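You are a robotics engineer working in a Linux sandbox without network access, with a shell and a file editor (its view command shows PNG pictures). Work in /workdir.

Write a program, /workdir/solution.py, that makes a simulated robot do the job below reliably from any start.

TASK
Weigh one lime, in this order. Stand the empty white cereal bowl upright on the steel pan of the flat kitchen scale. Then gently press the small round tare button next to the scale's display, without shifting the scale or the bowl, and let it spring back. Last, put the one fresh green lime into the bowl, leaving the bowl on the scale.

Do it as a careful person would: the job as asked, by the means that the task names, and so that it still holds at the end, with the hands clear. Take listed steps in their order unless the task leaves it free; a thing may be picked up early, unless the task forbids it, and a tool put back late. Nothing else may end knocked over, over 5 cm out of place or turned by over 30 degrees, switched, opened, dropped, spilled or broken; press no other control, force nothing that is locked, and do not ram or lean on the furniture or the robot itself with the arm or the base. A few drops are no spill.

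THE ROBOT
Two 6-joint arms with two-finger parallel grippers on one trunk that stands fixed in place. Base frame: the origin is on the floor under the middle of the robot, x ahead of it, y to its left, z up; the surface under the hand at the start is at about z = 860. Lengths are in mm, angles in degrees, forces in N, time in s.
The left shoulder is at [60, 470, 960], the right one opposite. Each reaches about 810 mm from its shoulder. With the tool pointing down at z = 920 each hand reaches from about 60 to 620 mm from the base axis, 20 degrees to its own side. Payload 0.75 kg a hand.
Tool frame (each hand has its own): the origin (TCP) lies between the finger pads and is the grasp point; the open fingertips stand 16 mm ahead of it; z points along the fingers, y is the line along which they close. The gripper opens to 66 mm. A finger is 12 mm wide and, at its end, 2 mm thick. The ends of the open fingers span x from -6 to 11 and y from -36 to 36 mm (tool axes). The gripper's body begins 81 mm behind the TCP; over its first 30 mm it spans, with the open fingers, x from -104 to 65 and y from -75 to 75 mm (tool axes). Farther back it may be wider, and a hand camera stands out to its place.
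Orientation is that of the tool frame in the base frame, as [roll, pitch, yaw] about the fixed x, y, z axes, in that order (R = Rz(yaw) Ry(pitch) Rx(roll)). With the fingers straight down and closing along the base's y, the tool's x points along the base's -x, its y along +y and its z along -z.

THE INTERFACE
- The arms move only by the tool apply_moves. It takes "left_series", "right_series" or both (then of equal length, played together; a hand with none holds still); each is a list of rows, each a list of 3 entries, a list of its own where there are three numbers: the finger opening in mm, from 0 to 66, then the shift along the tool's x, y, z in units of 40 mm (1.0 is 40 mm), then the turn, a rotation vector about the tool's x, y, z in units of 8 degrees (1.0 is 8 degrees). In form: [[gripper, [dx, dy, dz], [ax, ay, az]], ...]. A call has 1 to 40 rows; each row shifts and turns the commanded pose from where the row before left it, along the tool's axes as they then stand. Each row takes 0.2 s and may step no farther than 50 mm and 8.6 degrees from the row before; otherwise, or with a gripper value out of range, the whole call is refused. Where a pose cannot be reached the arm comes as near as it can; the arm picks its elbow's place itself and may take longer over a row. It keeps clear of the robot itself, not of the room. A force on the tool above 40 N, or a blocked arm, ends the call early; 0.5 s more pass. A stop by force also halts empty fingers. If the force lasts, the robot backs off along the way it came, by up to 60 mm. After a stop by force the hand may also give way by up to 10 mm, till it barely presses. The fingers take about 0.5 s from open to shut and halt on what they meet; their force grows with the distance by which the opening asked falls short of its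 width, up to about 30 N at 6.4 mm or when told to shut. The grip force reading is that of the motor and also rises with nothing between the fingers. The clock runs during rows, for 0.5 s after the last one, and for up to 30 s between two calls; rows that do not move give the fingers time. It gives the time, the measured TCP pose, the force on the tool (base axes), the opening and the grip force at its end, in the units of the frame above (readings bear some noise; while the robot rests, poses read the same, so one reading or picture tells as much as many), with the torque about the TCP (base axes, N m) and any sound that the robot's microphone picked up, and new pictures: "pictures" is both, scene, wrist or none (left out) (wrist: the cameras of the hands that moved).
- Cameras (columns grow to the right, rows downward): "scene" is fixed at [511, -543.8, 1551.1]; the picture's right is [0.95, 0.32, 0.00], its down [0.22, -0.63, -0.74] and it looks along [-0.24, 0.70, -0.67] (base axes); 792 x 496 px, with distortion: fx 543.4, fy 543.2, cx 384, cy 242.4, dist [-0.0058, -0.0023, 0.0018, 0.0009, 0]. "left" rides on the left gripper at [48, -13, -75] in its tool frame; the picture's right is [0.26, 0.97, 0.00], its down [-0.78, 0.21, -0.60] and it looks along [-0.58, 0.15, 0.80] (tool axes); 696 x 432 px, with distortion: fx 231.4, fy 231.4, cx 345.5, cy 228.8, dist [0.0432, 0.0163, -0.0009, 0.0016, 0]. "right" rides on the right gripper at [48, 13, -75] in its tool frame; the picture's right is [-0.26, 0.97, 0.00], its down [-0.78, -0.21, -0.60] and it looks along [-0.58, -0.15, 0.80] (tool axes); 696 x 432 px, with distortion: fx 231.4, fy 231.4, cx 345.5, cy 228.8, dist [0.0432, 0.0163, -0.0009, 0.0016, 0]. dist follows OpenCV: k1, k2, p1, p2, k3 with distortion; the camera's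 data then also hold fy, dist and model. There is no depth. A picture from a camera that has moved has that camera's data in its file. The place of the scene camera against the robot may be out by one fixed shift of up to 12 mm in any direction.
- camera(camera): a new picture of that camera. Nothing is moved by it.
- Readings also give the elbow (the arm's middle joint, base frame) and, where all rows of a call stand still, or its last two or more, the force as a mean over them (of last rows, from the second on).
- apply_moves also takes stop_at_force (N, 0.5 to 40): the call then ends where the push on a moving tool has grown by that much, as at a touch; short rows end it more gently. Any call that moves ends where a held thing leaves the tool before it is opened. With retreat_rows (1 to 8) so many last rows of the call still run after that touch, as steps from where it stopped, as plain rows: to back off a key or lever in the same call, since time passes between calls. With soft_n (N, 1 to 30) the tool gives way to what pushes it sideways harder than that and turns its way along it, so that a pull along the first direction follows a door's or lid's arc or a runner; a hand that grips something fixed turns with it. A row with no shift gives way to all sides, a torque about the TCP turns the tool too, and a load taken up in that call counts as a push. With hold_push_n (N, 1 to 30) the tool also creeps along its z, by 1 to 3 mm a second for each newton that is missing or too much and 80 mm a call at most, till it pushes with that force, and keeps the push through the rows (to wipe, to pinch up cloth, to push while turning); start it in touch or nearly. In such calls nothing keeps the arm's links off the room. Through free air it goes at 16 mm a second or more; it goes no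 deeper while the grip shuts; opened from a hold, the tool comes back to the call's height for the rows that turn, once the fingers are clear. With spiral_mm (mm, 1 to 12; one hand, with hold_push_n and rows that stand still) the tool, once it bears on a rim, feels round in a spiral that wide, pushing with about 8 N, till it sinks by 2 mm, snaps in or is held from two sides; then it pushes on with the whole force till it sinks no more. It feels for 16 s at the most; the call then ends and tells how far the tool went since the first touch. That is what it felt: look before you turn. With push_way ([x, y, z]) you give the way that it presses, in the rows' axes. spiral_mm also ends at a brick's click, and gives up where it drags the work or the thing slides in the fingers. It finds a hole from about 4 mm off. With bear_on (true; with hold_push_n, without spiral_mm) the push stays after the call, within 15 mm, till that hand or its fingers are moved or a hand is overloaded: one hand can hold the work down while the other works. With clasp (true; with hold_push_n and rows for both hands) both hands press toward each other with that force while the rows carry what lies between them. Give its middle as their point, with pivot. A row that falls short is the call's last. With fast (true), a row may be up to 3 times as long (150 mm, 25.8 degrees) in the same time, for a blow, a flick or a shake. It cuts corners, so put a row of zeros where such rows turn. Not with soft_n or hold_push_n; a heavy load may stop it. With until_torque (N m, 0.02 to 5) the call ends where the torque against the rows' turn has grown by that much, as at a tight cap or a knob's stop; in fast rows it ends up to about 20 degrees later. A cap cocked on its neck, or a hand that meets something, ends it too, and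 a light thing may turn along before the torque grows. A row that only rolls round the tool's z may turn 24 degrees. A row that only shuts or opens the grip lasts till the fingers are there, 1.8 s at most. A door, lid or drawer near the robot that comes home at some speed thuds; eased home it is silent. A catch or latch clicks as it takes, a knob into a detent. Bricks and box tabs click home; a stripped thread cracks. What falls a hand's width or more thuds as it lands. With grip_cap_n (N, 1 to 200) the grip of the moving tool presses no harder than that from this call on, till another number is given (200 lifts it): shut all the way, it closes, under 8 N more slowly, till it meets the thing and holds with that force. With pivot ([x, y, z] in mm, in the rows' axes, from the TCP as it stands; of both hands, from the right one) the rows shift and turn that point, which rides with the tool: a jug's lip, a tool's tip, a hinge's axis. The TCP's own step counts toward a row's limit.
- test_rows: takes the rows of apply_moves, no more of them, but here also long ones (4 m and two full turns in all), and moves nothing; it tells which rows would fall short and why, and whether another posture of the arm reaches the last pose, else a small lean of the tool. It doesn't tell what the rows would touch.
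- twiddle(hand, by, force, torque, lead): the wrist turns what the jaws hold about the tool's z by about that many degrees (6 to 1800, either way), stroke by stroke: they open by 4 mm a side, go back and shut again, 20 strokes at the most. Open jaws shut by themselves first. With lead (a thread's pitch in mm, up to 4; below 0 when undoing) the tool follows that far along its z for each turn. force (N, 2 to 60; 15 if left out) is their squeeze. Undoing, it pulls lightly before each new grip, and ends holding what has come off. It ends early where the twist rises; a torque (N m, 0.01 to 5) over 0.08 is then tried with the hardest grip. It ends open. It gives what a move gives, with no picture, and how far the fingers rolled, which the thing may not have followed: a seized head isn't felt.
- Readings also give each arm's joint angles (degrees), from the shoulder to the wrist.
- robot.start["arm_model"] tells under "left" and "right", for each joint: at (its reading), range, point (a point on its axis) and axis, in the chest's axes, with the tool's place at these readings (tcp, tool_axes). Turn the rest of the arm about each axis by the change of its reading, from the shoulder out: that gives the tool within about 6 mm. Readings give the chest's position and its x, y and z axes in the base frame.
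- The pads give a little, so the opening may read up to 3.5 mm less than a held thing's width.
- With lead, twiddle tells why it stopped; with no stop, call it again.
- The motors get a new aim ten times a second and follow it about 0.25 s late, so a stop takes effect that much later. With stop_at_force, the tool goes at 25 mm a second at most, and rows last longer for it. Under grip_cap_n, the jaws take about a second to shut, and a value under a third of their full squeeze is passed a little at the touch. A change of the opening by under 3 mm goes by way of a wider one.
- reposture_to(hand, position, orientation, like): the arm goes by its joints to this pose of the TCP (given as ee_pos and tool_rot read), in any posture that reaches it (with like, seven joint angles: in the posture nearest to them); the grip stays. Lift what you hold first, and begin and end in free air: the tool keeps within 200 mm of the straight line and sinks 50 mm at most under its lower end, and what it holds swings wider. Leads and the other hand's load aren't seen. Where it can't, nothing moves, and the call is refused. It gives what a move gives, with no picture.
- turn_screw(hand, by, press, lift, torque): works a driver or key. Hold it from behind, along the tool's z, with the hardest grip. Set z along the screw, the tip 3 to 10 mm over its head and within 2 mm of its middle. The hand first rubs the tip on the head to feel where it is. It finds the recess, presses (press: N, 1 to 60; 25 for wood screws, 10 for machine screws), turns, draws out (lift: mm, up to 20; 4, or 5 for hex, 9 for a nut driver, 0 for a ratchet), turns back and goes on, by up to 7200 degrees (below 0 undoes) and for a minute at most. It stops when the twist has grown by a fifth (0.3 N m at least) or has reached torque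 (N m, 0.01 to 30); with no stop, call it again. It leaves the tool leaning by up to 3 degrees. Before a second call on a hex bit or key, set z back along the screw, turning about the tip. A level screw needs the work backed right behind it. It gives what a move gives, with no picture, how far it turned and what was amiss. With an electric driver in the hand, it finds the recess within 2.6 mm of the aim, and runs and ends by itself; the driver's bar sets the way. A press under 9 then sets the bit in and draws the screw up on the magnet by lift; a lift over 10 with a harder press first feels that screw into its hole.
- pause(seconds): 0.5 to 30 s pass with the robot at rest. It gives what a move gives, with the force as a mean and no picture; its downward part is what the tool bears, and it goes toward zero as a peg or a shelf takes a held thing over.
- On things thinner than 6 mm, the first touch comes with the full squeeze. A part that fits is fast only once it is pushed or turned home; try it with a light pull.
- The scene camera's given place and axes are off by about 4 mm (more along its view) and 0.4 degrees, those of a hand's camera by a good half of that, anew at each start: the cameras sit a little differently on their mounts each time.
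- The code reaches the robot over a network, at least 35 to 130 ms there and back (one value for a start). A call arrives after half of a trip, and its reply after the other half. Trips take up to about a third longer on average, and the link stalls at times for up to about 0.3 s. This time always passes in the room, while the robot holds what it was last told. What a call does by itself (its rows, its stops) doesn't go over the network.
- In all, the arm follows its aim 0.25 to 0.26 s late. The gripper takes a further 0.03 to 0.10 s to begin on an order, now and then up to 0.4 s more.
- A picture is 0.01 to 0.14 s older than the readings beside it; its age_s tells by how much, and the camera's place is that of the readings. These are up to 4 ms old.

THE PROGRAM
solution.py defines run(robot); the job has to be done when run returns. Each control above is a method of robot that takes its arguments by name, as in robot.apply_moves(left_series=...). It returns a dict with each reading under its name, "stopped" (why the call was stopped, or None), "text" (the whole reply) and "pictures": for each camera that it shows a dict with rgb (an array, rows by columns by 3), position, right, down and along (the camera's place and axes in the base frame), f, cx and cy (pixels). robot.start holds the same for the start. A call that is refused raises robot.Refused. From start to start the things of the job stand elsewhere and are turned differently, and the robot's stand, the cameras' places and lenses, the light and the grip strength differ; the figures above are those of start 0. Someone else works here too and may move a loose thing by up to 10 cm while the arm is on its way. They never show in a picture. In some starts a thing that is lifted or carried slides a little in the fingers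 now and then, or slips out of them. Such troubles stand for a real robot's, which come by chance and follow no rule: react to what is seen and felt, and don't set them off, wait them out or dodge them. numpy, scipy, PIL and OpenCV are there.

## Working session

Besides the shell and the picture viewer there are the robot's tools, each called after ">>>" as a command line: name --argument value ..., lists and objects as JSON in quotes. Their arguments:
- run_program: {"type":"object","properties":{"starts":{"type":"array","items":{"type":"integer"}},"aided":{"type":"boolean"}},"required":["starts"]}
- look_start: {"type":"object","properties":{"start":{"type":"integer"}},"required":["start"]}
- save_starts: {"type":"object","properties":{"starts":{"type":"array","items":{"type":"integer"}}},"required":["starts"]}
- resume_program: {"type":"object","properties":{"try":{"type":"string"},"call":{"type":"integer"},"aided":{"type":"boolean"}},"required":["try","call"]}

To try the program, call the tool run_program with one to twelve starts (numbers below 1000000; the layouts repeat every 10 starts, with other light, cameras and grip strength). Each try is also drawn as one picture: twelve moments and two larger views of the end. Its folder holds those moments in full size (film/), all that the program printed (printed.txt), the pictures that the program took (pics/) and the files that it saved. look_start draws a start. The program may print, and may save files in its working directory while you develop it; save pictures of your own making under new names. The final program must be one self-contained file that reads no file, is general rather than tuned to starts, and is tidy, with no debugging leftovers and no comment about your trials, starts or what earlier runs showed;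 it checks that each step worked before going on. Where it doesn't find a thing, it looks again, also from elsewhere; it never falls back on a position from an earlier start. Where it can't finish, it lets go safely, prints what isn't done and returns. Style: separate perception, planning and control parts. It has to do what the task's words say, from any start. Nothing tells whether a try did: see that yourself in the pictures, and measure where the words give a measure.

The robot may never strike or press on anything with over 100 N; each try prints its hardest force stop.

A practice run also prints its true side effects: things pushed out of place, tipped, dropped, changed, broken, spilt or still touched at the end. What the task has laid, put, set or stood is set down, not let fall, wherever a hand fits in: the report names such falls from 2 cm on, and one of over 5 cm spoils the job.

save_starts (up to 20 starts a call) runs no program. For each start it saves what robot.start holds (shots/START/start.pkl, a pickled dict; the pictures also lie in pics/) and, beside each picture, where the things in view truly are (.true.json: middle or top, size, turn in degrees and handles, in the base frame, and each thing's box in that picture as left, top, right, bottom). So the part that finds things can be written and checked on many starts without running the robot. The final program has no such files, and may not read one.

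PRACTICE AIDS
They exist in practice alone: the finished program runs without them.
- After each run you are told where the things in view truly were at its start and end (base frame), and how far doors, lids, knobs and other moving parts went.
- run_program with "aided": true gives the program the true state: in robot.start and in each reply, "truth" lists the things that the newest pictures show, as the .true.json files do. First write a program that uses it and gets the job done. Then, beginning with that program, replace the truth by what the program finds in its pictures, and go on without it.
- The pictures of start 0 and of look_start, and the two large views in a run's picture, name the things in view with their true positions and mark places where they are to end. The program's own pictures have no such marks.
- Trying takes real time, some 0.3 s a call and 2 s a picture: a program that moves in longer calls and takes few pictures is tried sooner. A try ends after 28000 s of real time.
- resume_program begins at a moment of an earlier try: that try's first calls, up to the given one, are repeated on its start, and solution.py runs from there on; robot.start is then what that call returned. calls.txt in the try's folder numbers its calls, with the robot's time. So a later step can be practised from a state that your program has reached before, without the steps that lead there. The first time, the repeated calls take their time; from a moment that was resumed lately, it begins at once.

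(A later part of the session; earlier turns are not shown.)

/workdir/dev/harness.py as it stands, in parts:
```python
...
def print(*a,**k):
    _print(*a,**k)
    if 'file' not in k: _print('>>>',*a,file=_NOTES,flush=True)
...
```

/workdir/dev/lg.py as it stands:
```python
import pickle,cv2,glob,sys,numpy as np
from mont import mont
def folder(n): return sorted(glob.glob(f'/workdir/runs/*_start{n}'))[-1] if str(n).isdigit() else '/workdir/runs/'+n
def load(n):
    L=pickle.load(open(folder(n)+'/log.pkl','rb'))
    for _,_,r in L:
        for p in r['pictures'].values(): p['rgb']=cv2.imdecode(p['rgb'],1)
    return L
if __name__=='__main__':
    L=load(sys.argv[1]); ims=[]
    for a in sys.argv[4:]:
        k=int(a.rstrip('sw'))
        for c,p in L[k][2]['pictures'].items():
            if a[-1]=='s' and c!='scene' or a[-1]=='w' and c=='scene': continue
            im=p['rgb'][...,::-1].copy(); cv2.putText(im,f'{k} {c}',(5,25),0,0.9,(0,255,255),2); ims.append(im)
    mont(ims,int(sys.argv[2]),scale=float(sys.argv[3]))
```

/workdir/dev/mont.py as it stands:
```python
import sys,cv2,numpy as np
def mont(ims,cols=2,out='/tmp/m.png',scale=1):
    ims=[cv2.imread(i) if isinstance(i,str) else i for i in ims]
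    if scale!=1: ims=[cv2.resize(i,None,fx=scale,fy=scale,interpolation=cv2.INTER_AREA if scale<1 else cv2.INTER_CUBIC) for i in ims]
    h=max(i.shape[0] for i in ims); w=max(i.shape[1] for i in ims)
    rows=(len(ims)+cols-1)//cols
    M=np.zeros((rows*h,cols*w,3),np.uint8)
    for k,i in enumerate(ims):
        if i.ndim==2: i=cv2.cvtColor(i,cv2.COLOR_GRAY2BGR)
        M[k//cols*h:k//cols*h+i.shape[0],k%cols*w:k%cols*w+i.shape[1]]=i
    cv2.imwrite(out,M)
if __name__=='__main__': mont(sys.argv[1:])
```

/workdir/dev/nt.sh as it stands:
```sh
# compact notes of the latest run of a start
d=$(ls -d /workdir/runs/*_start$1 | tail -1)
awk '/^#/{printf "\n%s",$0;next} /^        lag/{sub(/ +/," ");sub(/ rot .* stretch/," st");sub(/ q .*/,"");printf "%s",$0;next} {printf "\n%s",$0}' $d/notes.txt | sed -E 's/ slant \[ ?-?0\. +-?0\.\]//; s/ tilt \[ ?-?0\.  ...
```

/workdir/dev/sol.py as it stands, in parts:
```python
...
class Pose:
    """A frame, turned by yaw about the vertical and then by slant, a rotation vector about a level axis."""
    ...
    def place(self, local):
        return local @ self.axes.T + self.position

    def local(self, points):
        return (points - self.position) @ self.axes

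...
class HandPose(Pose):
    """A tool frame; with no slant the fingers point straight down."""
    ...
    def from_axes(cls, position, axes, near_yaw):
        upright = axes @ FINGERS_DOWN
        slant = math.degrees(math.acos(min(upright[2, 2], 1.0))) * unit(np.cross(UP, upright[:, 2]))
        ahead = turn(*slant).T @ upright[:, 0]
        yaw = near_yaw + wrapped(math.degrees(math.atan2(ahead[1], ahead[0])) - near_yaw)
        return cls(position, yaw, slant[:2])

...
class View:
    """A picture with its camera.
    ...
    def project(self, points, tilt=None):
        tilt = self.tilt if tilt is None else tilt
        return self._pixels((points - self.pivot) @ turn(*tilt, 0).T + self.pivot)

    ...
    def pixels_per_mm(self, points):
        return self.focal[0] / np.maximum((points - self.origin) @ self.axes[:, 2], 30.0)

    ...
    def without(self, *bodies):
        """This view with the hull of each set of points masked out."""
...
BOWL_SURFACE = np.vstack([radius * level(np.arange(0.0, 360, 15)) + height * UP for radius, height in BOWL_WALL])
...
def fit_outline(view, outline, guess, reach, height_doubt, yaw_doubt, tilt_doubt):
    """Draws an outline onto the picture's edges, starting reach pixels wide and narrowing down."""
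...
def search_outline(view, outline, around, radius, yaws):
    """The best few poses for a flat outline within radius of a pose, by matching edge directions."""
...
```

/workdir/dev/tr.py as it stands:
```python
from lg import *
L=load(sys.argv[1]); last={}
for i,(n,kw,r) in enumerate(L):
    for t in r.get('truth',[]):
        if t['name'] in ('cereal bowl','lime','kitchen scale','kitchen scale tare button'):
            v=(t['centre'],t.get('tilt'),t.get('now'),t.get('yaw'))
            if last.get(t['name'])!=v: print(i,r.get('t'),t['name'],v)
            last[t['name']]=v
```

```bash
cd /workdir/dev; python3 an.py 013; sh nt.sh 40 | sed -n '/^#2[89] /,/^#4[2] /p'; python3 lg.py 40 2 1.0 32s 33w 34w 35w
```

```text
013_start18 lgrip11 fall1 rgrip42 fall10 off[-5. -9.] shift2 tilt1 F34 0.81 0.72 0.92 0.92 0.89 None: ['track_scale', 'track_scale'] ['True'] lean ['37'] ['click'] []
013_start33 lgrip10 fall0 lgrip43 fall3 off[2. 1.] shift0 tilt0 F34 0.84 0.88 0.93 0.75 0.89 None: [] ['True'] lean ['32'] ['click'] []
013_start34 lgrip11 fall2 rgrip42 fall2 off[ 0. -2.] shift0 tilt0 F30 0.90 0.82 0.95 0.82 0.89 None: [] ['True'] lean ['25'] ['click'] []
013_start35 lgrip10 fall1 rgrip43 fall5 off[ 1. -2.] shift0 tilt0 F34 0.92 0.85 0.97 0.78 0.94 None: [] ['True'] lean ['32'] ['click'] []
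013_start36 lgrip10 fall1 rgrip44 fall5 off[0. 0.] shift0 tilt0 F29 0.91 0.82 0.95 0.87 0.96 None: [] ['True'] lean ['23'] ['click'] []
013_start37 lgrip9 fall1 rgrip42 fall5 off[ 1. -2.] shift0 tilt0 F31 0.88 0.90 0.98 0.92 0.92 None: [] ['True'] lean ['25'] ['click'] []
013_start38 lgrip10 fall0 rgrip41 fall5 off[-5. -9.] shift0 tilt0 F35 0.86 0.73 0.90 1.00 0.92 None: ['track_scale', 'track_scale'] ['True'] lean ['38'] ['click'] []
013_start39 lgrip10 fall1 rgrip42 fall3 off[-1.  1.] shift0 tilt0 F27 0.92 0.85 0.90 0.88 0.88 None: [] ['True'] lean ['23'] ['click'] []
013_start40 lgrip10 fall1 off[-8. -9.] shift0 tilt0 F28 0.99 0.92 0.00 1.00 0.89 None: ['track_scale', 'track_scale', 'track_scale', 'track_scale', 'track_scale', 'track_scale', 'track_scale', 'track_scale', 'track_scale', 'track_scale', 'track_scale', 'track_scale', 'track_scale', 'track_scale', 'track_scale', 'track_scale', 'track_scale', 'track_scale', 'track_scale', 'track_scale', 'track_scale', 'track_scale', 'track_scale', 'track_scale', 'track_scale', 'track_scale', 'track_scale', 'track_scale', 'track_scale', 'track_scale', 'track_scale', 'track_scale', 'track_scale', 'track_scale', 'track_scale', 'track_scale', 'track_scale', 'track_scale', 'track_scale', 'track_scale', 'track_scale', 'track_scale', 'track_scale', 'track_scale', 'track_scale', 'track_scale', 'track_scale', 'track_scale'] [] lean [] [] ["Setback: the right hand's camera lost sight of its goal.", "Setback: the right hand's camera lost sight of its goal.", "Setback: the right hand's camera lost sight of its goal.", "Setback: the right hand's camera lost sight of its goal.", "Setback: the right hand's camera lost sight of its goal.", "Setback: the right hand's camera lost sight of its goal.", "Setback: the right hand's camera lost sight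 of its goal.", "Setback: the right hand's camera lost sight of its goal.", "Setback: the right hand's camera lost sight of its goal.", "Setback: the right hand's camera lost sight of its goal.", "Setback: the right hand's camera lost sight of its goal.", "Setback: the right hand's camera lost sight of its goal.", "Setback: the right hand's camera lost sight of its goal.", "Setback: the right hand's camera lost sight of its goal.", "Setback: the right hand's camera lost sight of its goal.", "Setback: the right hand's camera lost sight of its goal.", 'Not done: the scale is not tared; the lime is not in the bowl.']
013_start41 lgrip9 fall3 rgrip41 fall2 off[6. 5.] shift0 tilt0 F28 0.82 0.94 0.97 0.80 0.80 None: [] ['True'] lean ['23'] ['click'] []
013_start42 lgrip9 fall1 rgrip42 fall5 off[ 2. -3.] shift0 tilt0 F28 0.70 0.85 1.00 0.78 0.97 None: [] ['True'] lean ['22'] ['click'] []
013_start43 lgrip10 fall0 lgrip42 fall8 rgrip44 fall0 lgrip9 fall1 off[ 5. -1.] shift0 tilt0 F33 0.73 0.87 0.60 0.73 0.75 None: ['find_scale_and_bowl', 'find_scale_and_bowl', 'find_lime', 'track_scale', 'track_scale', 'track_scale', 'find_scale_and_bowl', 'track_scale', 'find_scale_and_bowl', 'track_scale', 'find_scale_and_bowl', 'track_lime', 'track_lime', 'track_scale', 'find_scale_and_bowl', 'track_scale', 'track_scale', 'track_scale', 'find_scale_and_bowl'] ['True'] lean ['30'] ['click'] ['Setback: the bowl was moved off the pan.']
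#28 t49.1 l n2 [487.1, 71.9, 929.1] F[4.9, -5.7, 4.8] w10.2/26.0 lag [-2.3 1.2 -9.6] st 537
#29 t50.1 l n2 [487.6, 71.5, 927.7] F[10.3, -9.9, 10.3] w10.1/25.9 lag [-1.5 1. -7.5] st 536
#30 t51.1 l n2 [487.7, 71.5, 927.5] F[8.7, -8.5, 11.0] w10.1/26.0 lag [-0.9 1. -4.2] st 535
#31 t52.1 l n2 [487.7, 71.5, 927.2] F[8.5, -8.0, 12.0] w10.1/26.2 lag [-0.3 1. -1. ] st 533
#32 t53.5 l n3 [486.7, 72.3, 924.2] F[2.3, -2.0, 6.2] w39.8/0.0 lag [-1.3 1.8 -4. ] st 533
#33 t55.5 l n7 [467.6, 92.6, 1001.8] F[0.4, -1.5, -8.6] w39.8/0.0 lag [ -0.5 -0.2 -28.2] st 545
#34 t58.7 l n13 [268.6, 316.8, 1113.8] F[8.5, -7.1, 5.3] w66.0/0.2 lag [ 3.6 -3.2 -6.2] st 442
#35 t59.5 l n0 [268.0, 317.4, 1113.8] F[8.4, -6.3, 4.7] w66.0/0.1 {'hand': 'left', 'position': [265.0, 320.0, 1120.0], 'orientation': [-177.94321838704988, 1.4284197357569466, 90.02564250941813], 'like': [34.4, -17.0, 0.
#36 tNone {'camera': 'scene'} ['scene'] 
 track_scale: [524.6 28.5 893. ] yaw -0.1 sup 0.99 seen 0.81 (0.4s)
 find_scale_and_bowl: [524.6 28.5 893. ] yaw -0.1 sup 0.99 seen 0.81 (1.0s)
 find_scale_and_bowl: [535.4 21.8 961. ] yaw -0.0 sup 0.89 seen 1.00 (1.0s)
 find_lime: [ 417.5 -169.8 898.9] yaw 10.8 sup 1.00 seen 1.00 (0.2s)
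#37 t64.8 r n15 [407.8, -65.1, 1026.2] F[-11.5, -13.8, -4.6] w66.0/0.0 ['right'] lag [ 0. -2.7 -8.1] st 529
 track_scale: None
#38 t66.9 r n5 [385.9, -89.2, 1047.4] F[14.4, 15.2, 3.6] w66.0/0.1 ['right'] lag [ 4.1 3.6 -19.3] st 512
 track_scale: None
#39 t68.9 r n5 [384.6, -58.4, 1095.5] F[-13.6, -18.6, -14.0] w66.0/0.1 ['right'] lag [ 0. 0.4 -9.3] st 557
 track_scale: None
>>> Setback: the right hand's camera lost sight of its goal.
#40 t72.4 r n12 [266.3, -315.4, 1115.3] F[9.3, 8.4, 7.6] w66.0/0.0 lag [ 1.3 4.6 -4.7] st 441
#41 t73.2 r n0 [266.6, -317.4, 1115.1] F[5.4, 5.8, 5.5] w66.0/0.1 {'hand': 'right', 'position': [265.0, -320.0, 1120.0], 'orientation': [179.99999999999997, 0.0, -90.00000000000003], 'like': [37.0, -17.8, 0.0, 97.9, -0.1
#42 tNone {'camera': 'scene'} ['scene'] Traceback (most recent call last):
  File "/workdir/dev/lg.py", line 16, in <module>
    mont(ims,int(sys.argv[2]),scale=float(sys.argv[3]))
    ~~~~^^^^^^^^^^^^^^^^^^^^^^^^^^^^^^^^^^^^^^^^^^^^^^^
  File "/workdir/dev/mont.py", line 5, in mont
    h=max(i.shape[0] for i in ims); w=max(i.shape[1] for i in ims)
ValueError: max() iterable argument is empty
```

View /tmp/m.png

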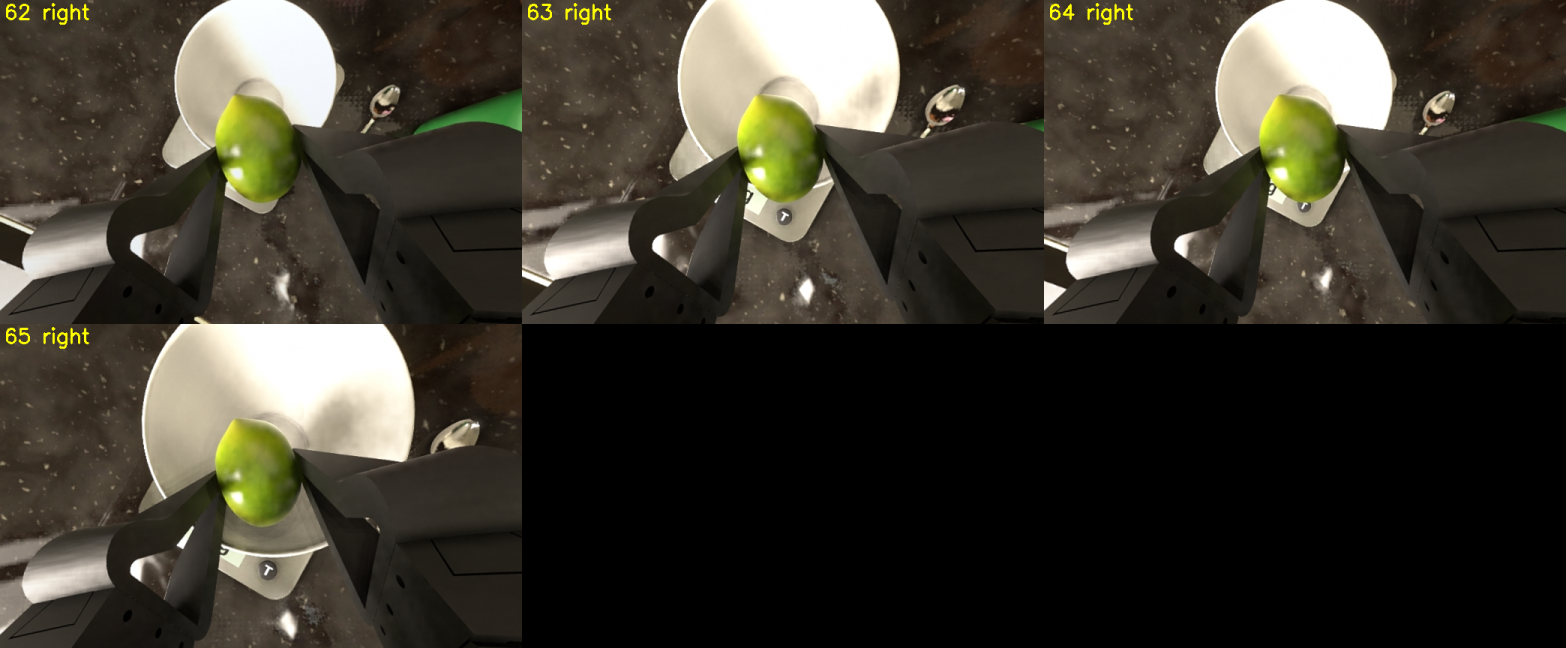

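```bash
cd /workdir/dev; python3 lg.py 40 2 1.0 36s 37w 38w 39w;  sh nt.sh 43 | grep -E "find_|Setback|camera|track_" | cut -c1-150 | head -70
```

```text
#5 tNone {'camera': 'scene'} ['scene'] 
 find_scale_and_bowl: None
 find_scale_and_bowl: None
 find_scale_and_bowl: [531.1 35.2 878.6] yaw 1.8 tilt [-0.2 -1.8] sup 1.00 seen 0.86 (3.5s)
 find_scale_and_bowl: [492.2 232.4 928.6] yaw -0.0 tilt [-0.1 -1.1] sup 0.95 seen 0.57 (3.5s)
 find_lime: None
 track_scale: [533.1 30.6 878.8] yaw 1.7 tilt [ 0. -1.6] sup 0.92 seen 0.94 (0.4s)
 track_bowl: [489.1 231.1 930.5] yaw 0.0 tilt [ 0.5 -1.8] sup 0.94 seen 0.85 (0.2s)
 track_bowl: [488.8 230.5 929.9] yaw -0.0 tilt [ 0.6 -1.9] sup 0.95 seen 0.81 (0.1s)
 track_bowl: [488.5 229. 929.7] yaw -0.0 tilt [ 0.4 -1.8] sup 0.93 seen 0.77 (0.2s)
#16 tNone {'camera': 'scene'} ['scene'] 
 find_carried_bowl: [491.4 235.5 986.8] yaw 0.0 slant [4.1 4. ] sup 0.97 seen 0.78 (0.6s)
 track_scale: None
#18 tNone {'camera': 'scene'} ['scene'] 
 find_carried_bowl: [554.7 44.4 974.1] yaw -0.0 slant [2.5 1.4] sup 1.00 seen 0.78 (0.6s)
 track_scale: None
#35 tNone {'camera': 'scene'} ['scene'] 
 track_scale: None
 find_scale_and_bowl: None
 find_scale_and_bowl: [546. 29.9 953.4] yaw -0.0 sup 0.94 seen 1.00 (3.0s)
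 track_scale: [530.7 33.4 880. ] yaw 1.9 tilt [ 0.2 -1.9] sup 0.97 seen 0.64 (0.3s)
 find_scale_and_bowl: [530.7 33.4 880. ] yaw 1.9 tilt [ 0.2 -1.9] sup 0.97 seen 0.64 (0.9s)
 find_scale_and_bowl: [545.8 28. 948. ] yaw 0.0 tilt [ 0.5 -1.7] sup 0.95 seen 0.90 (0.9s)
 find_lime: [286.4 -27.1 885.5] yaw 57.9 tilt [ 0.4 -1.8] sup 0.79 seen 0.40 (0.2s)
 track_scale: [527.6 34. 881.2] yaw 0.3 tilt [1.1 0.4] sup 0.90 seen 0.50 (0.3s)
 track_scale: [527.7 28.9 884.8] yaw -0.3 tilt [1.8 0.2] sup 0.88 seen 0.49 (0.4s)
 track_scale: [528.6 27.8 884.6] yaw -0.4 tilt [2.1 0.1] sup 0.89 seen 0.34 (0.4s)
 track_scale: [526.6 30.4 884.6] yaw 0.5 tilt [2.3 0.1] sup 0.91 seen 0.72 (0.4s)
#54 tNone {'camera': 'scene'} ['scene'] 
 track_scale: None
 find_scale_and_bowl: None
 find_scale_and_bowl: [546.4 30.5 952.8] yaw -0.0 sup 0.86 seen 1.00 (3.6s)
 track_scale: [530.4 33.3 880.9] yaw 1.8 tilt [ 0.3 -1.9] sup 0.88 seen 0.64 (0.4s)
 find_scale_and_bowl: [530.4 33.3 880.9] yaw 1.8 tilt [ 0.3 -1.9] sup 0.88 seen 0.64 (1.0s)
 find_scale_and_bowl: [544.9 28.1 948.9] yaw 0.0 tilt [ 0.5 -1.7] sup 0.81 seen 0.91 (1.0s)
 find_lime: [286.3 -25.4 886.4] yaw 58.9 tilt [ 0.4 -1.8] sup 0.79 seen 0.40 (0.2s)
 track_lime: [282.1 -62.6 883.9] yaw 123.2 tilt [ 0.4 -1.8] sup 0.95 seen 1.00 (0.2s)
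 track_lime: [278.4 -63.8 882.1] yaw 120.9 tilt [ 0.4 -1.8] sup 0.95 seen 1.00 (0.2s)
 track_lime: [278.2 -63.5 881. ] yaw 119.9 tilt [ 0.4 -1.8] sup 0.93 seen 1.00 (0.2s)
 track_bowl: [540.9 22.2 947.9] yaw 0.0 tilt [ 0.8 -1.8] sup 0.91 seen 0.40 (0.2s)
 track_bowl: [541.2 20.6 948.9] yaw 0.0 tilt [ 1.8 -1.6] sup 0.93 seen 0.40 (0.2s)
 track_bowl: [540.8 20.3 948.5] yaw -0.0 tilt [ 1.9 -1.6] sup 0.88 seen 0.36 (0.2s)
 track_bowl: [541. 19.5 948.9] yaw -0.0 tilt [ 2.5 -1.4] sup 0.88 seen 0.35 (0.3s)
 track_bowl: [540.7 20.3 947.8] yaw 0.0 tilt [ 2. -1.3] sup 0.90 seen 0.34 (0.2s)
 track_bowl: [543.8 18.9 948.5] yaw -0.0 tilt [2.9 1.3] sup 0.98 seen 0.35 (0.3s)
#72 tNone {'camera': 'scene'} ['scene'] 
 track_scale: None
 find_scale_and_bowl: None
 find_scale_and_bowl: [547.8 33. 951.1] yaw -0.0 sup 0.92 seen 1.00 (3.8s)
 track_scale: [541.4 27.1 888. ] yaw 2.7 tilt [2.1 0.7] sup 0.88 seen 0.64 (0.4s)
 find_scale_and_bowl: [541.4 27.1 888. ] yaw 2.7 tilt [2.1 0.7] sup 0.88 seen 0.64 (1.0s)
 find_scale_and_bowl: [546.8 26.9 956. ] yaw 0.0 tilt [ 1.7 -0.6] sup 0.97 seen 0.87 (1.0s)
 find_lime: [579.4 -9.2 918.9] yaw 103.5 tilt [2.9 1.3] sup 0.80 seen 1.00 (0.2s)
 track_lime: None
 track_lime: [539. -9.3 922.1] yaw 101.0 tilt [2.1 0.1] sup 0.60 seen 1.00 (0.2s)
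 track_lime: [540.7 2.4 919.7] yaw -8.0 tilt [2.1 0.1] sup 0.78 seen 1.00 (0.2s)
 track_lime: [548.9 4.9 914.9] yaw -36.4 tilt [2.1 0.1] sup 0.92 seen 1.00 (0.2s)
 track_lime: None
 track_lime: [541.3 37.4 914. ] yaw -23.1 tilt [2.1 0.1] sup 0.60 seen 0.58 (0.2s)
 track_lime: [521.8 18.6 913.1] yaw 145.8 tilt [2.1 0.1] sup 0.98 seen 1.00 (0.2s)
 track_lime: [521.5 20. 912.9] yaw -29.1 tilt [2.1 0.1] sup 0.98 seen 1.00 (0.2s)
 track_lime: [520.3 19.3 913.8] yaw -19.1 tilt [2.1 0.1] sup 0.98 seen 1.00 (0.2s)
 track_bowl: [502.8 19.1 951.9] yaw -0.0 tilt [ 2. -0.5] sup 0.96 seen 0.60 (0.2s)
 track_bowl: [500.9 20.8 950.4] yaw 0.0 tilt [ 1.9 -0.4] sup 0.98 seen 0.38 (0.2s)
 track_bowl: [500.9 19.7 950.2] yaw -0.0 tilt [ 2.1 -0.7] sup 0.95 seen 0.37 (0.2s)
 track_bowl: [502.1 19.6 950.5] yaw 0.0 tilt [ 2.1 -0.7] sup 0.87 seen 0.34 (0.2s)
 track_bowl: [505.7 20.6 949.9] yaw -0.0 tilt [2.5 1.5] sup 1.00 seen 0.33 (0.2s)
>>> Setback: the bowl was moved off the pan.
#110 tNone {'camera': 'scene'} ['scene'] 
 track_scale: None
```

View /tmp/m.png

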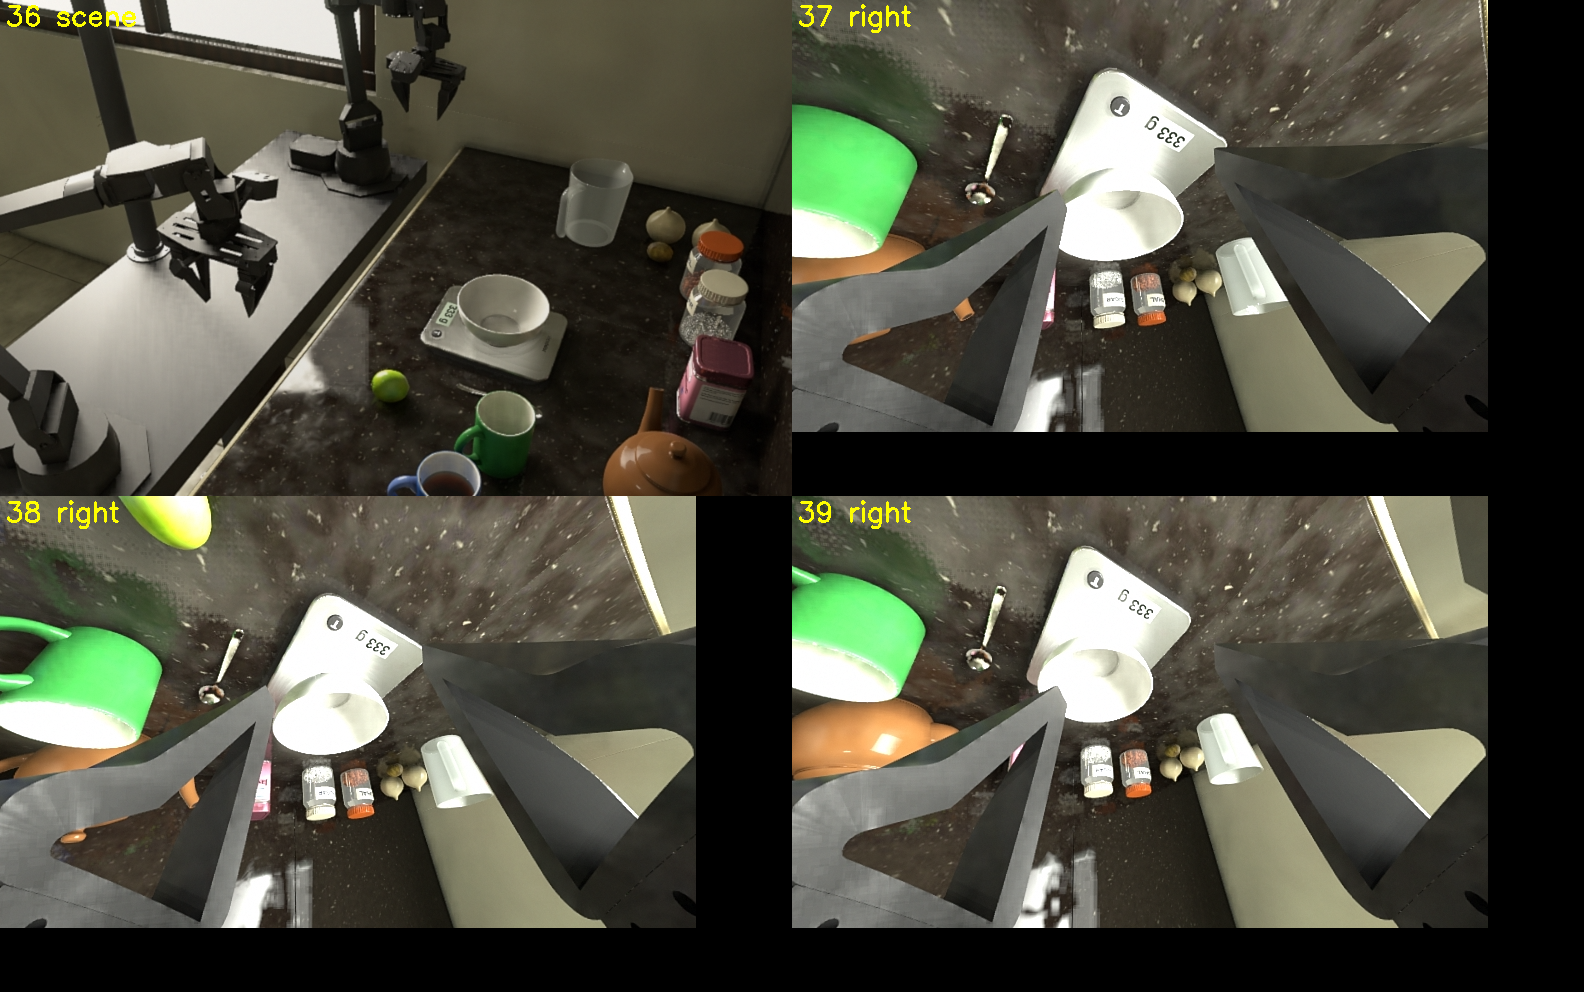

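```bash
cd /workdir/dev; cat > dbg.py <<'E'
from lg import load
from sol import *
from mont import mont
import sol
np.set_printoptions(suppress=True,precision=1)
class H: pass
def hand(r,side,tilt=(0,0),doubt=4.0):
    h=H(); ax=Rotation.from_euler('xyz',r[side+'_tool_rot'],degrees=True).as_matrix()
    h.reading=HandPose.from_axes(np.array(r[side+'_ee_pos']),ax,0); h.tilt=np.array(tilt,float); h.doubt=doubt; h.opening=r[side+'_gripper_width']; return h
def view(L,k,cam=None,**kw):
    r=L[k][2]; cam=cam or list(r['pictures'])[0]
    return View(r['pictures'][cam],None if cam=='scene' else hand(r,cam,**kw))
def draw(v,outline,s,z=2,crop=None):
    im=(v.rgb[...,::-1]*255*(0.6+0.4*v.free[...,None])).astype(np.uint8); im=cv2.resize(im,None,fx=z,fy=z,interpolation=cv2.INTER_CUBIC)
    uv=v.project(s.place(outline(s.local(v.eye))[0]),getattr(s,'tilt',None))
    for p in uv: cv2.circle(im,tuple(np.rint((p+.5)*z-.5).astype(int).tolist()),1,(0,0,255),-1)
    if crop:
        c=np.clip(np.median(uv,0)*z,crop,np.array(im.shape[1::-1])-crop).astype(int); im=im[c[1]-crop:c[1]+crop,c[0]-crop:c[0]+crop]
    return im
def show(s): return None if s is None else f'{s.position} yaw {s.yaw:.1f} sl {s.slant}'+(f' tilt {s.tilt} sup {s.support:.2f} seen {s.seen:.2f}' if hasattr(s,'tilt') else '')
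E
python3 - <<'E'
from dbg import *
L=load(40); ims=[]
for k in (37,38,39):
    v=view(L,k).without(Pose(np.array([535.4,21.8,961])).place(BOWL_SURFACE)); last=Pose(np.array([524.6,28.5,893]),-0.1)
    reach = np.clip(3 + 4 * v.pixels_per_mm(last.position), 6, 12)
    for g in search_outline(v,scale_outline,last,60,np.arange(-9,10,3)):
        f=fit_outline(v,scale_outline,g,reach,8,10,4); print(k,reach,show(g),'->',show(f))
        if k==37: ims+= [draw(v,scale_outline,g,2,250),draw(v,scale_outline,f,2,250)]
mont(ims,3,scale=1)
E
python3 lg.py 43 2 1.0 5s 35s; cp /tmp/m.png /tmp/m2.png; python3 - <<'E'
from dbg import *
L=load(40); ims=[]
v=view(L,37).without(Pose(np.array([535.4,21.8,961])).place(BOWL_SURFACE)); last=Pose(np.array([524.6,28.5,893]),-0.1)
reach = np.clip(3 + 4 * v.pixels_per_mm(last.position), 6, 12)
G=search_outline(v,scale_outline,last,60,np.arange(-9,10,3))
ims=[draw(v,scale_outline,g,2,250) for g in G]+[draw(v,scale_outline,fit_outline(v,scale_outline,g,reach,8,10,4),2,250) for g in G]
mont(ims,3,scale=1)
E
```

```text
37 6.206420459170311 [516.6  10.5 893. ] yaw 3.0 sl [0. 0.] -> [527.3  15.8 885.5] yaw 2.2 sl [ 0. -0.] tilt [-1.2  2.1] sup 0.63 seen 0.65
37 6.206420459170311 [510.6  18.5 893. ] yaw 9.0 sl [0. 0.] -> [512.   23.2 890.4] yaw 10.6 sl [ 0. -0.] tilt [-0.5  1.1] sup 0.36 seen 0.64
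37 6.206420459170311 [522.6   2.5 893. ] yaw -3.0 sl [0. 0.] -> [522.7  13.5 889.8] yaw 1.8 sl [ 0. -0.] tilt [-0.8  1. ] sup 0.56 seen 0.63
38 6.0 [514.6   6.5 893. ] yaw 3.0 sl [0. 0.] -> [524.3  13.6 890.8] yaw 2.4 sl [-0.  0.] tilt [-1.4  2.1] sup 0.62 seen 0.61
38 6.0 [508.6  14.5 893. ] yaw 9.0 sl [0. 0.] -> [509.3  20.4 891.6] yaw 10.7 sl [-0.  0.] tilt [-0.6  0.9] sup 0.41 seen 0.64
38 6.0 [520.6  -1.5 893. ] yaw -3.0 sl [0. 0.] -> [522.   -3.5 893. ] yaw -3.8 sl [0. 0.] tilt [0.3 0.4] sup 0.36 seen 0.61
39 6.0 [520.6   8.5 893. ] yaw 3.0 sl [0. 0.] -> [531.1  12.5 889.3] yaw 1.5 sl [-0.  0.] tilt [-1.2  2.1] sup 0.59 seen 0.77
39 6.0 [514.6  16.5 893. ] yaw 9.0 sl [0. 0.] -> [515.6  16.4 892.5] yaw 7.4 sl [-0. -0.] tilt [-0.4  0.2] sup 0.46 seen 0.76
39 6.0 [520.6  -1.5 893. ] yaw 9.0 sl [0. 0.] -> [532.4   0.2 891.5] yaw 7.8 sl [0. 0.] tilt [-0.2  3. ] sup 0.40 seen 0.77
```

View /tmp/m.png

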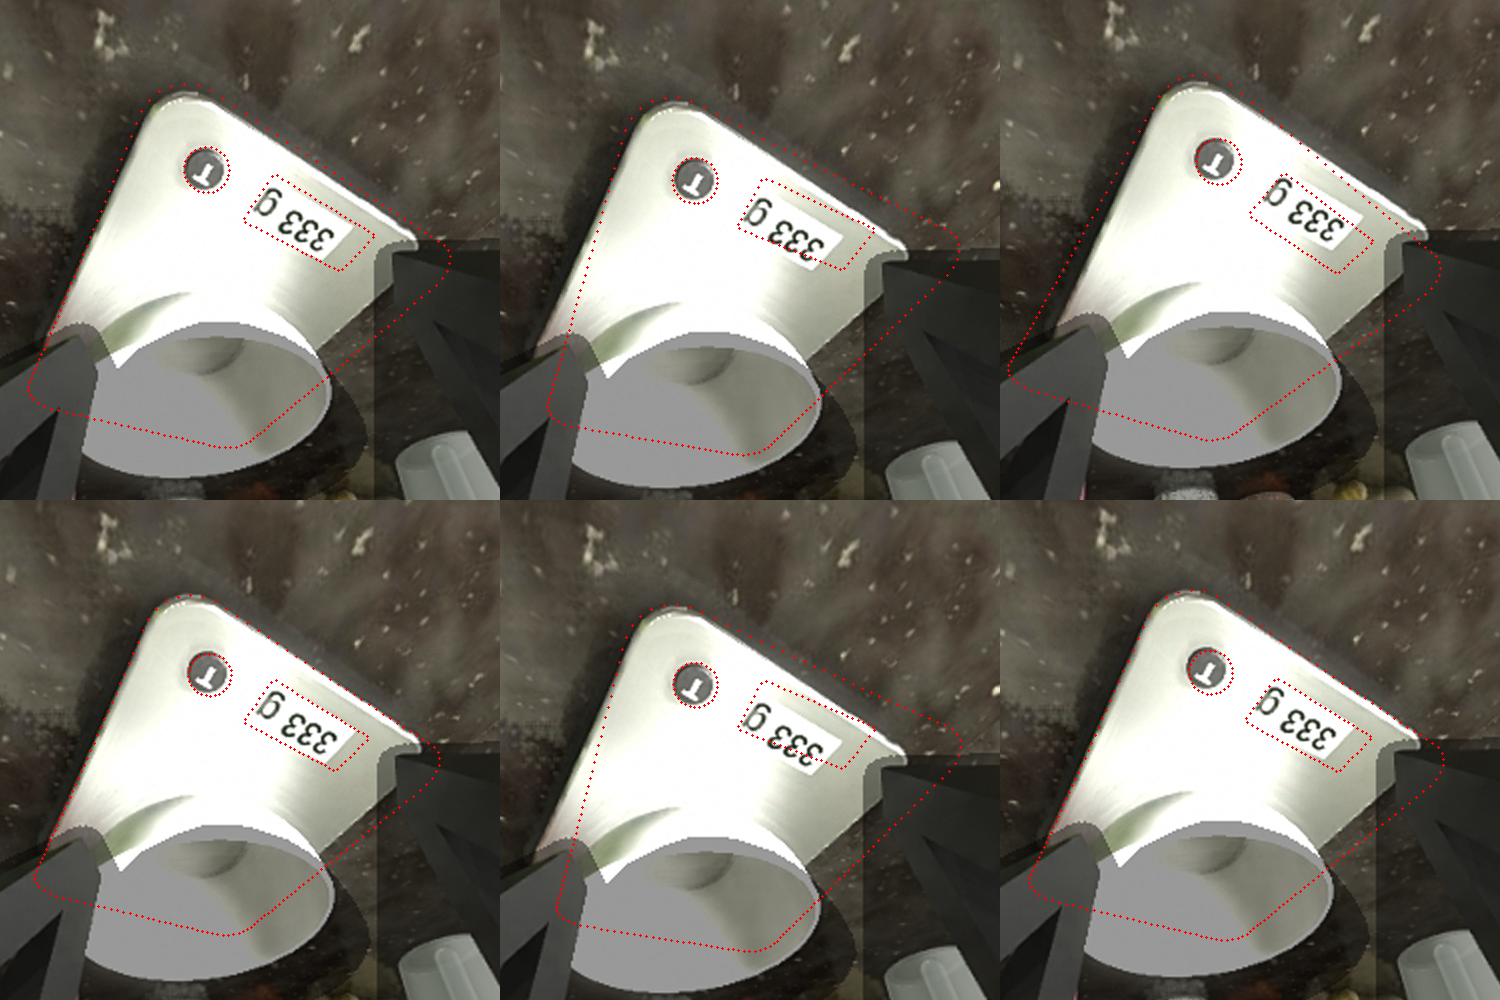

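View /tmp/m2.png

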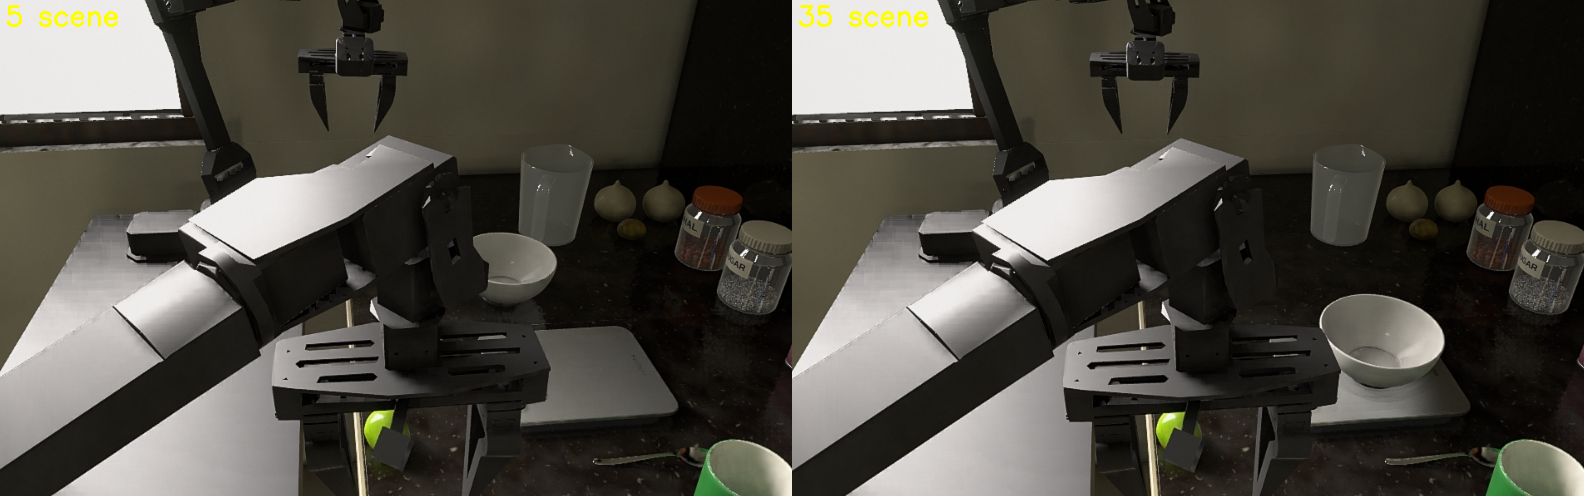

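```bash
cd /workdir/dev; python3 - <<'E'
import pickle,glob,numpy as np
np.set_printoptions(suppress=True,precision=2)
seen={}
for f in sorted(glob.glob('/workdir/runs/*/log.pkl')):
    n=int(f.split('start')[1].split('/')[0])
    try: L=pickle.load(open(f,'rb'))
    except: continue
    p=L[0][2]['pictures'].get('scene')
    if p and n not in seen: seen[n]=p
for n,p in sorted(seen.items()): print(n,np.round(p['position']),np.array(p['along']),round(p['f']))
pickle.dump(seen,open('cams.pkl','wb'))
E
python3 tr.py 43 | sed -n '/lime (\[28[01]/,$p' | tail -50 | cut -c1-90
```

```text
87 186.3 cereal bowl ([503.0, 26.0, 915.0], 6, None, -68.0)
87 186.3 lime ([513.0, 18.0, 912.0], 28, None, 13.0)
88 188.0 cereal bowl ([504.0, 22.0, 912.0], 0, None, -69.0)
88 188.0 lime ([504.0, 6.0, 999.0], 28, None, 12.0)
89 193.9 lime ([510.0, -20.0, 992.0], 66, None, 166.0)
90 195.6 lime ([480.0, -20.0, 997.0], 60, None, 179.0)
91 197.3 lime ([486.0, -4.0, 975.0], 60, None, 179.0)
92 199.0 lime ([493.0, 7.0, 947.0], 61, None, 179.0)
93 201.0 lime ([486.0, -2.0, 990.0], 59, None, -179.0)
94 206.4 lime ([504.0, 6.0, 1010.0], 29, None, 12.0)
95 208.4 lime ([512.0, 16.0, 941.0], 29, None, 13.0)
96 209.2 lime ([513.0, 16.0, 932.0], 29, None, 13.0)
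97 210.2 lime ([514.0, 17.0, 930.0], 29, None, 13.0)
98 211.2 lime ([514.0, 18.0, 928.0], 29, None, 13.0)
99 212.2 lime ([513.0, 17.0, 921.0], 29, None, 13.0)
100 213.2 lime ([513.0, 17.0, 919.0], 29, None, 13.0)
101 214.2 lime ([513.0, 18.0, 913.0], 29, None, 13.0)
102 215.2 lime ([512.0, 19.0, 910.0], 29, None, 13.0)
103 216.2 lime ([512.0, 19.0, 909.0], 29, None, 13.0)
104 217.1 lime ([513.0, 20.0, 909.0], 29, None, 14.0)
105 218.1 lime ([513.0, 20.0, 909.0], 30, None, 14.0)
106 220.4 cereal bowl ([510.0, 15.0, 912.0], 0, None, -73.0)
106 220.4 lime ([517.0, 16.0, 910.0], 21, None, 9.0)
107 222.5 cereal bowl ([511.0, 14.0, 912.0], 0, None, -74.0)
107 222.5 lime ([519.0, 11.0, 909.0], 30, None, 8.0)
120 257.7 cereal bowl ([507.0, 15.0, 954.0], 5, None, -76.0)
120 257.7 lime ([515.0, 12.0, 951.0], 36, None, 8.0)
122 260.4 cereal bowl ([553.0, 26.0, 943.0], 5, None, -72.0)
122 260.4 lime ([561.0, 24.0, 940.0], 35, None, 11.0)
124 262.3 cereal bowl ([553.0, 27.0, 937.0], 5, None, -72.0)
124 262.3 lime ([561.0, 24.0, 933.0], 35, None, 11.0)
125 263.3 cereal bowl ([552.0, 28.0, 929.0], 5, None, -72.0)
125 263.3 lime ([560.0, 25.0, 925.0], 35, None, 11.0)
126 264.3 cereal bowl ([552.0, 29.0, 924.0], 5, None, -72.0)
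126 264.3 lime ([560.0, 26.0, 920.0], 35, None, 11.0)
127 265.3 cereal bowl ([551.0, 29.0, 920.0], 5, None, -72.0)
127 265.3 lime ([559.0, 26.0, 917.0], 35, None, 11.0)
128 266.3 cereal bowl ([552.0, 30.0, 917.0], 5, None, -72.0)
128 266.3 lime ([559.0, 27.0, 913.0], 35, None, 11.0)
129 267.2 cereal bowl ([552.0, 29.0, 915.0], 5, None, -72.0)
129 267.2 lime ([560.0, 27.0, 912.0], 35, None, 11.0)
130 268.2 cereal bowl ([553.0, 29.0, 915.0], 5, None, -72.0)
130 268.2 lime ([561.0, 26.0, 911.0], 35, None, 11.0)
131 269.2 cereal bowl ([553.0, 28.0, 914.0], 4, None, -72.0)
131 269.2 lime ([561.0, 25.0, 911.0], 34, None, 11.0)
132 270.2 cereal bowl ([553.0, 28.0, 913.0], 2, None, -72.0)
132 270.2 lime ([562.0, 25.0, 910.0], 33, None, 10.0)
133 271.2 lime ([562.0, 25.0, 910.0], 32, None, 10.0)
134 272.6 cereal bowl ([553.0, 29.0, 912.0], 0, None, -72.0)
134 272.6 lime ([561.0, 26.0, 909.0], 30, None, 10.0)Traceback (most recent call last):
  File "<stdin>", line 8, in <module>
KeyError: 2
```

```bash
cd /workdir/dev; cat > cams.py <<'E'
import pickle,glob,numpy as np,json
np.set_printoptions(suppress=True,precision=2)
seen={}
for f in sorted(glob.glob('/workdir/runs/*/log.pkl')):
    n=int(f.split('start')[1].split('/')[0])
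    try: p=pickle.load(open(f,'rb'))[0][2]['pictures']['scene']
    except Exception: continue
    if n not in seen: seen[n]=p
for n,p in sorted(seen.items()): print(n,np.round(p['position']).astype(int).tolist(),end='; ')
pickle.dump(seen,open('cams.pkl','wb'))
E
python3 cams.py; python3 - <<'E'
from dbg import *
L=load(43); ims=[]
for k in (5,):
    pass
print([ (i,list(r['pictures'])) for i,(n,k,r) in enumerate(L) if r['pictures']][:30])
E
python3 lg.py 43 3 0.75 0s 6w 73w 76w 77w 78w
```

```text
0 [511, -544, 1551]; 1 [631, -543, 1564]; 2 [769, 229, 1660]; 3 [821, -723, 1724]; 4 [768, 375, 1596]; 5 [693, 391, 1667]; 6 [445, -574, 1562]; 7 [654, -584, 1466]; 8 [790, -414, 1564]; 9 [679, 389, 1713]; 10 [538, -537, 1552]; 11 [632, 375, 1678]; 12 [566, -893, 1719]; 13 [762, -428, 1506]; 14 [669, -622, 1465]; 15 [741, 403, 1628]; 16 [364, -524, 1622]; 17 [639, -536, 1539]; 18 [625, 529, 1662]; 19 [597, -478, 1572]; 20 [657, -671, 1890]; 21 [749, -166, 1710]; 22 [549, 457, 1634]; 23 [819, -738, 1705]; 24 [677, 352, 1671]; 25 [787, 464, 1540]; 26 [640, -587, 1459]; 27 [570, -534, 1584]; 28 [641, 406, 1736]; 29 [673, -481, 1514]; 30 [514, -405, 1683]; 31 [611, 375, 1689]; 32 [723, -368, 1636]; 33 [730, -435, 1528]; 34 [435, -665, 1512]; 35 [813, 174, 1689]; 36 [662, -518, 1532]; 37 [716, 475, 1548]; 38 [512, 498, 1728]; 39 [622, -281, 1716]; 40 [712, -830, 1691]; 41 [575, -654, 1454]; 42 [621, 354, 1680]; 43 [232, -601, 1467]; [(0, ['scene', 'right', 'left']), (5, ['scene']), (6, ['left']), (9, ['left']), (10, ['left']), (11, ['left']), (12, ['left']), (16, ['scene']), (18, ['scene']), (35, ['scene']), (36, ['left']), (39, ['right']), (40, ['right']), (41, ['right']), (50, ['right']), (54, ['scene']), (55, ['left']), (58, ['left']), (59, ['left']), (60, ['left']), (64, ['left']),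 (65, ['left']), (66, ['left']), (72, ['scene']), (73, ['left']), (76, ['right']), (77, ['right']), (78, ['right']), (79, ['right']), (80, ['right'])]
```

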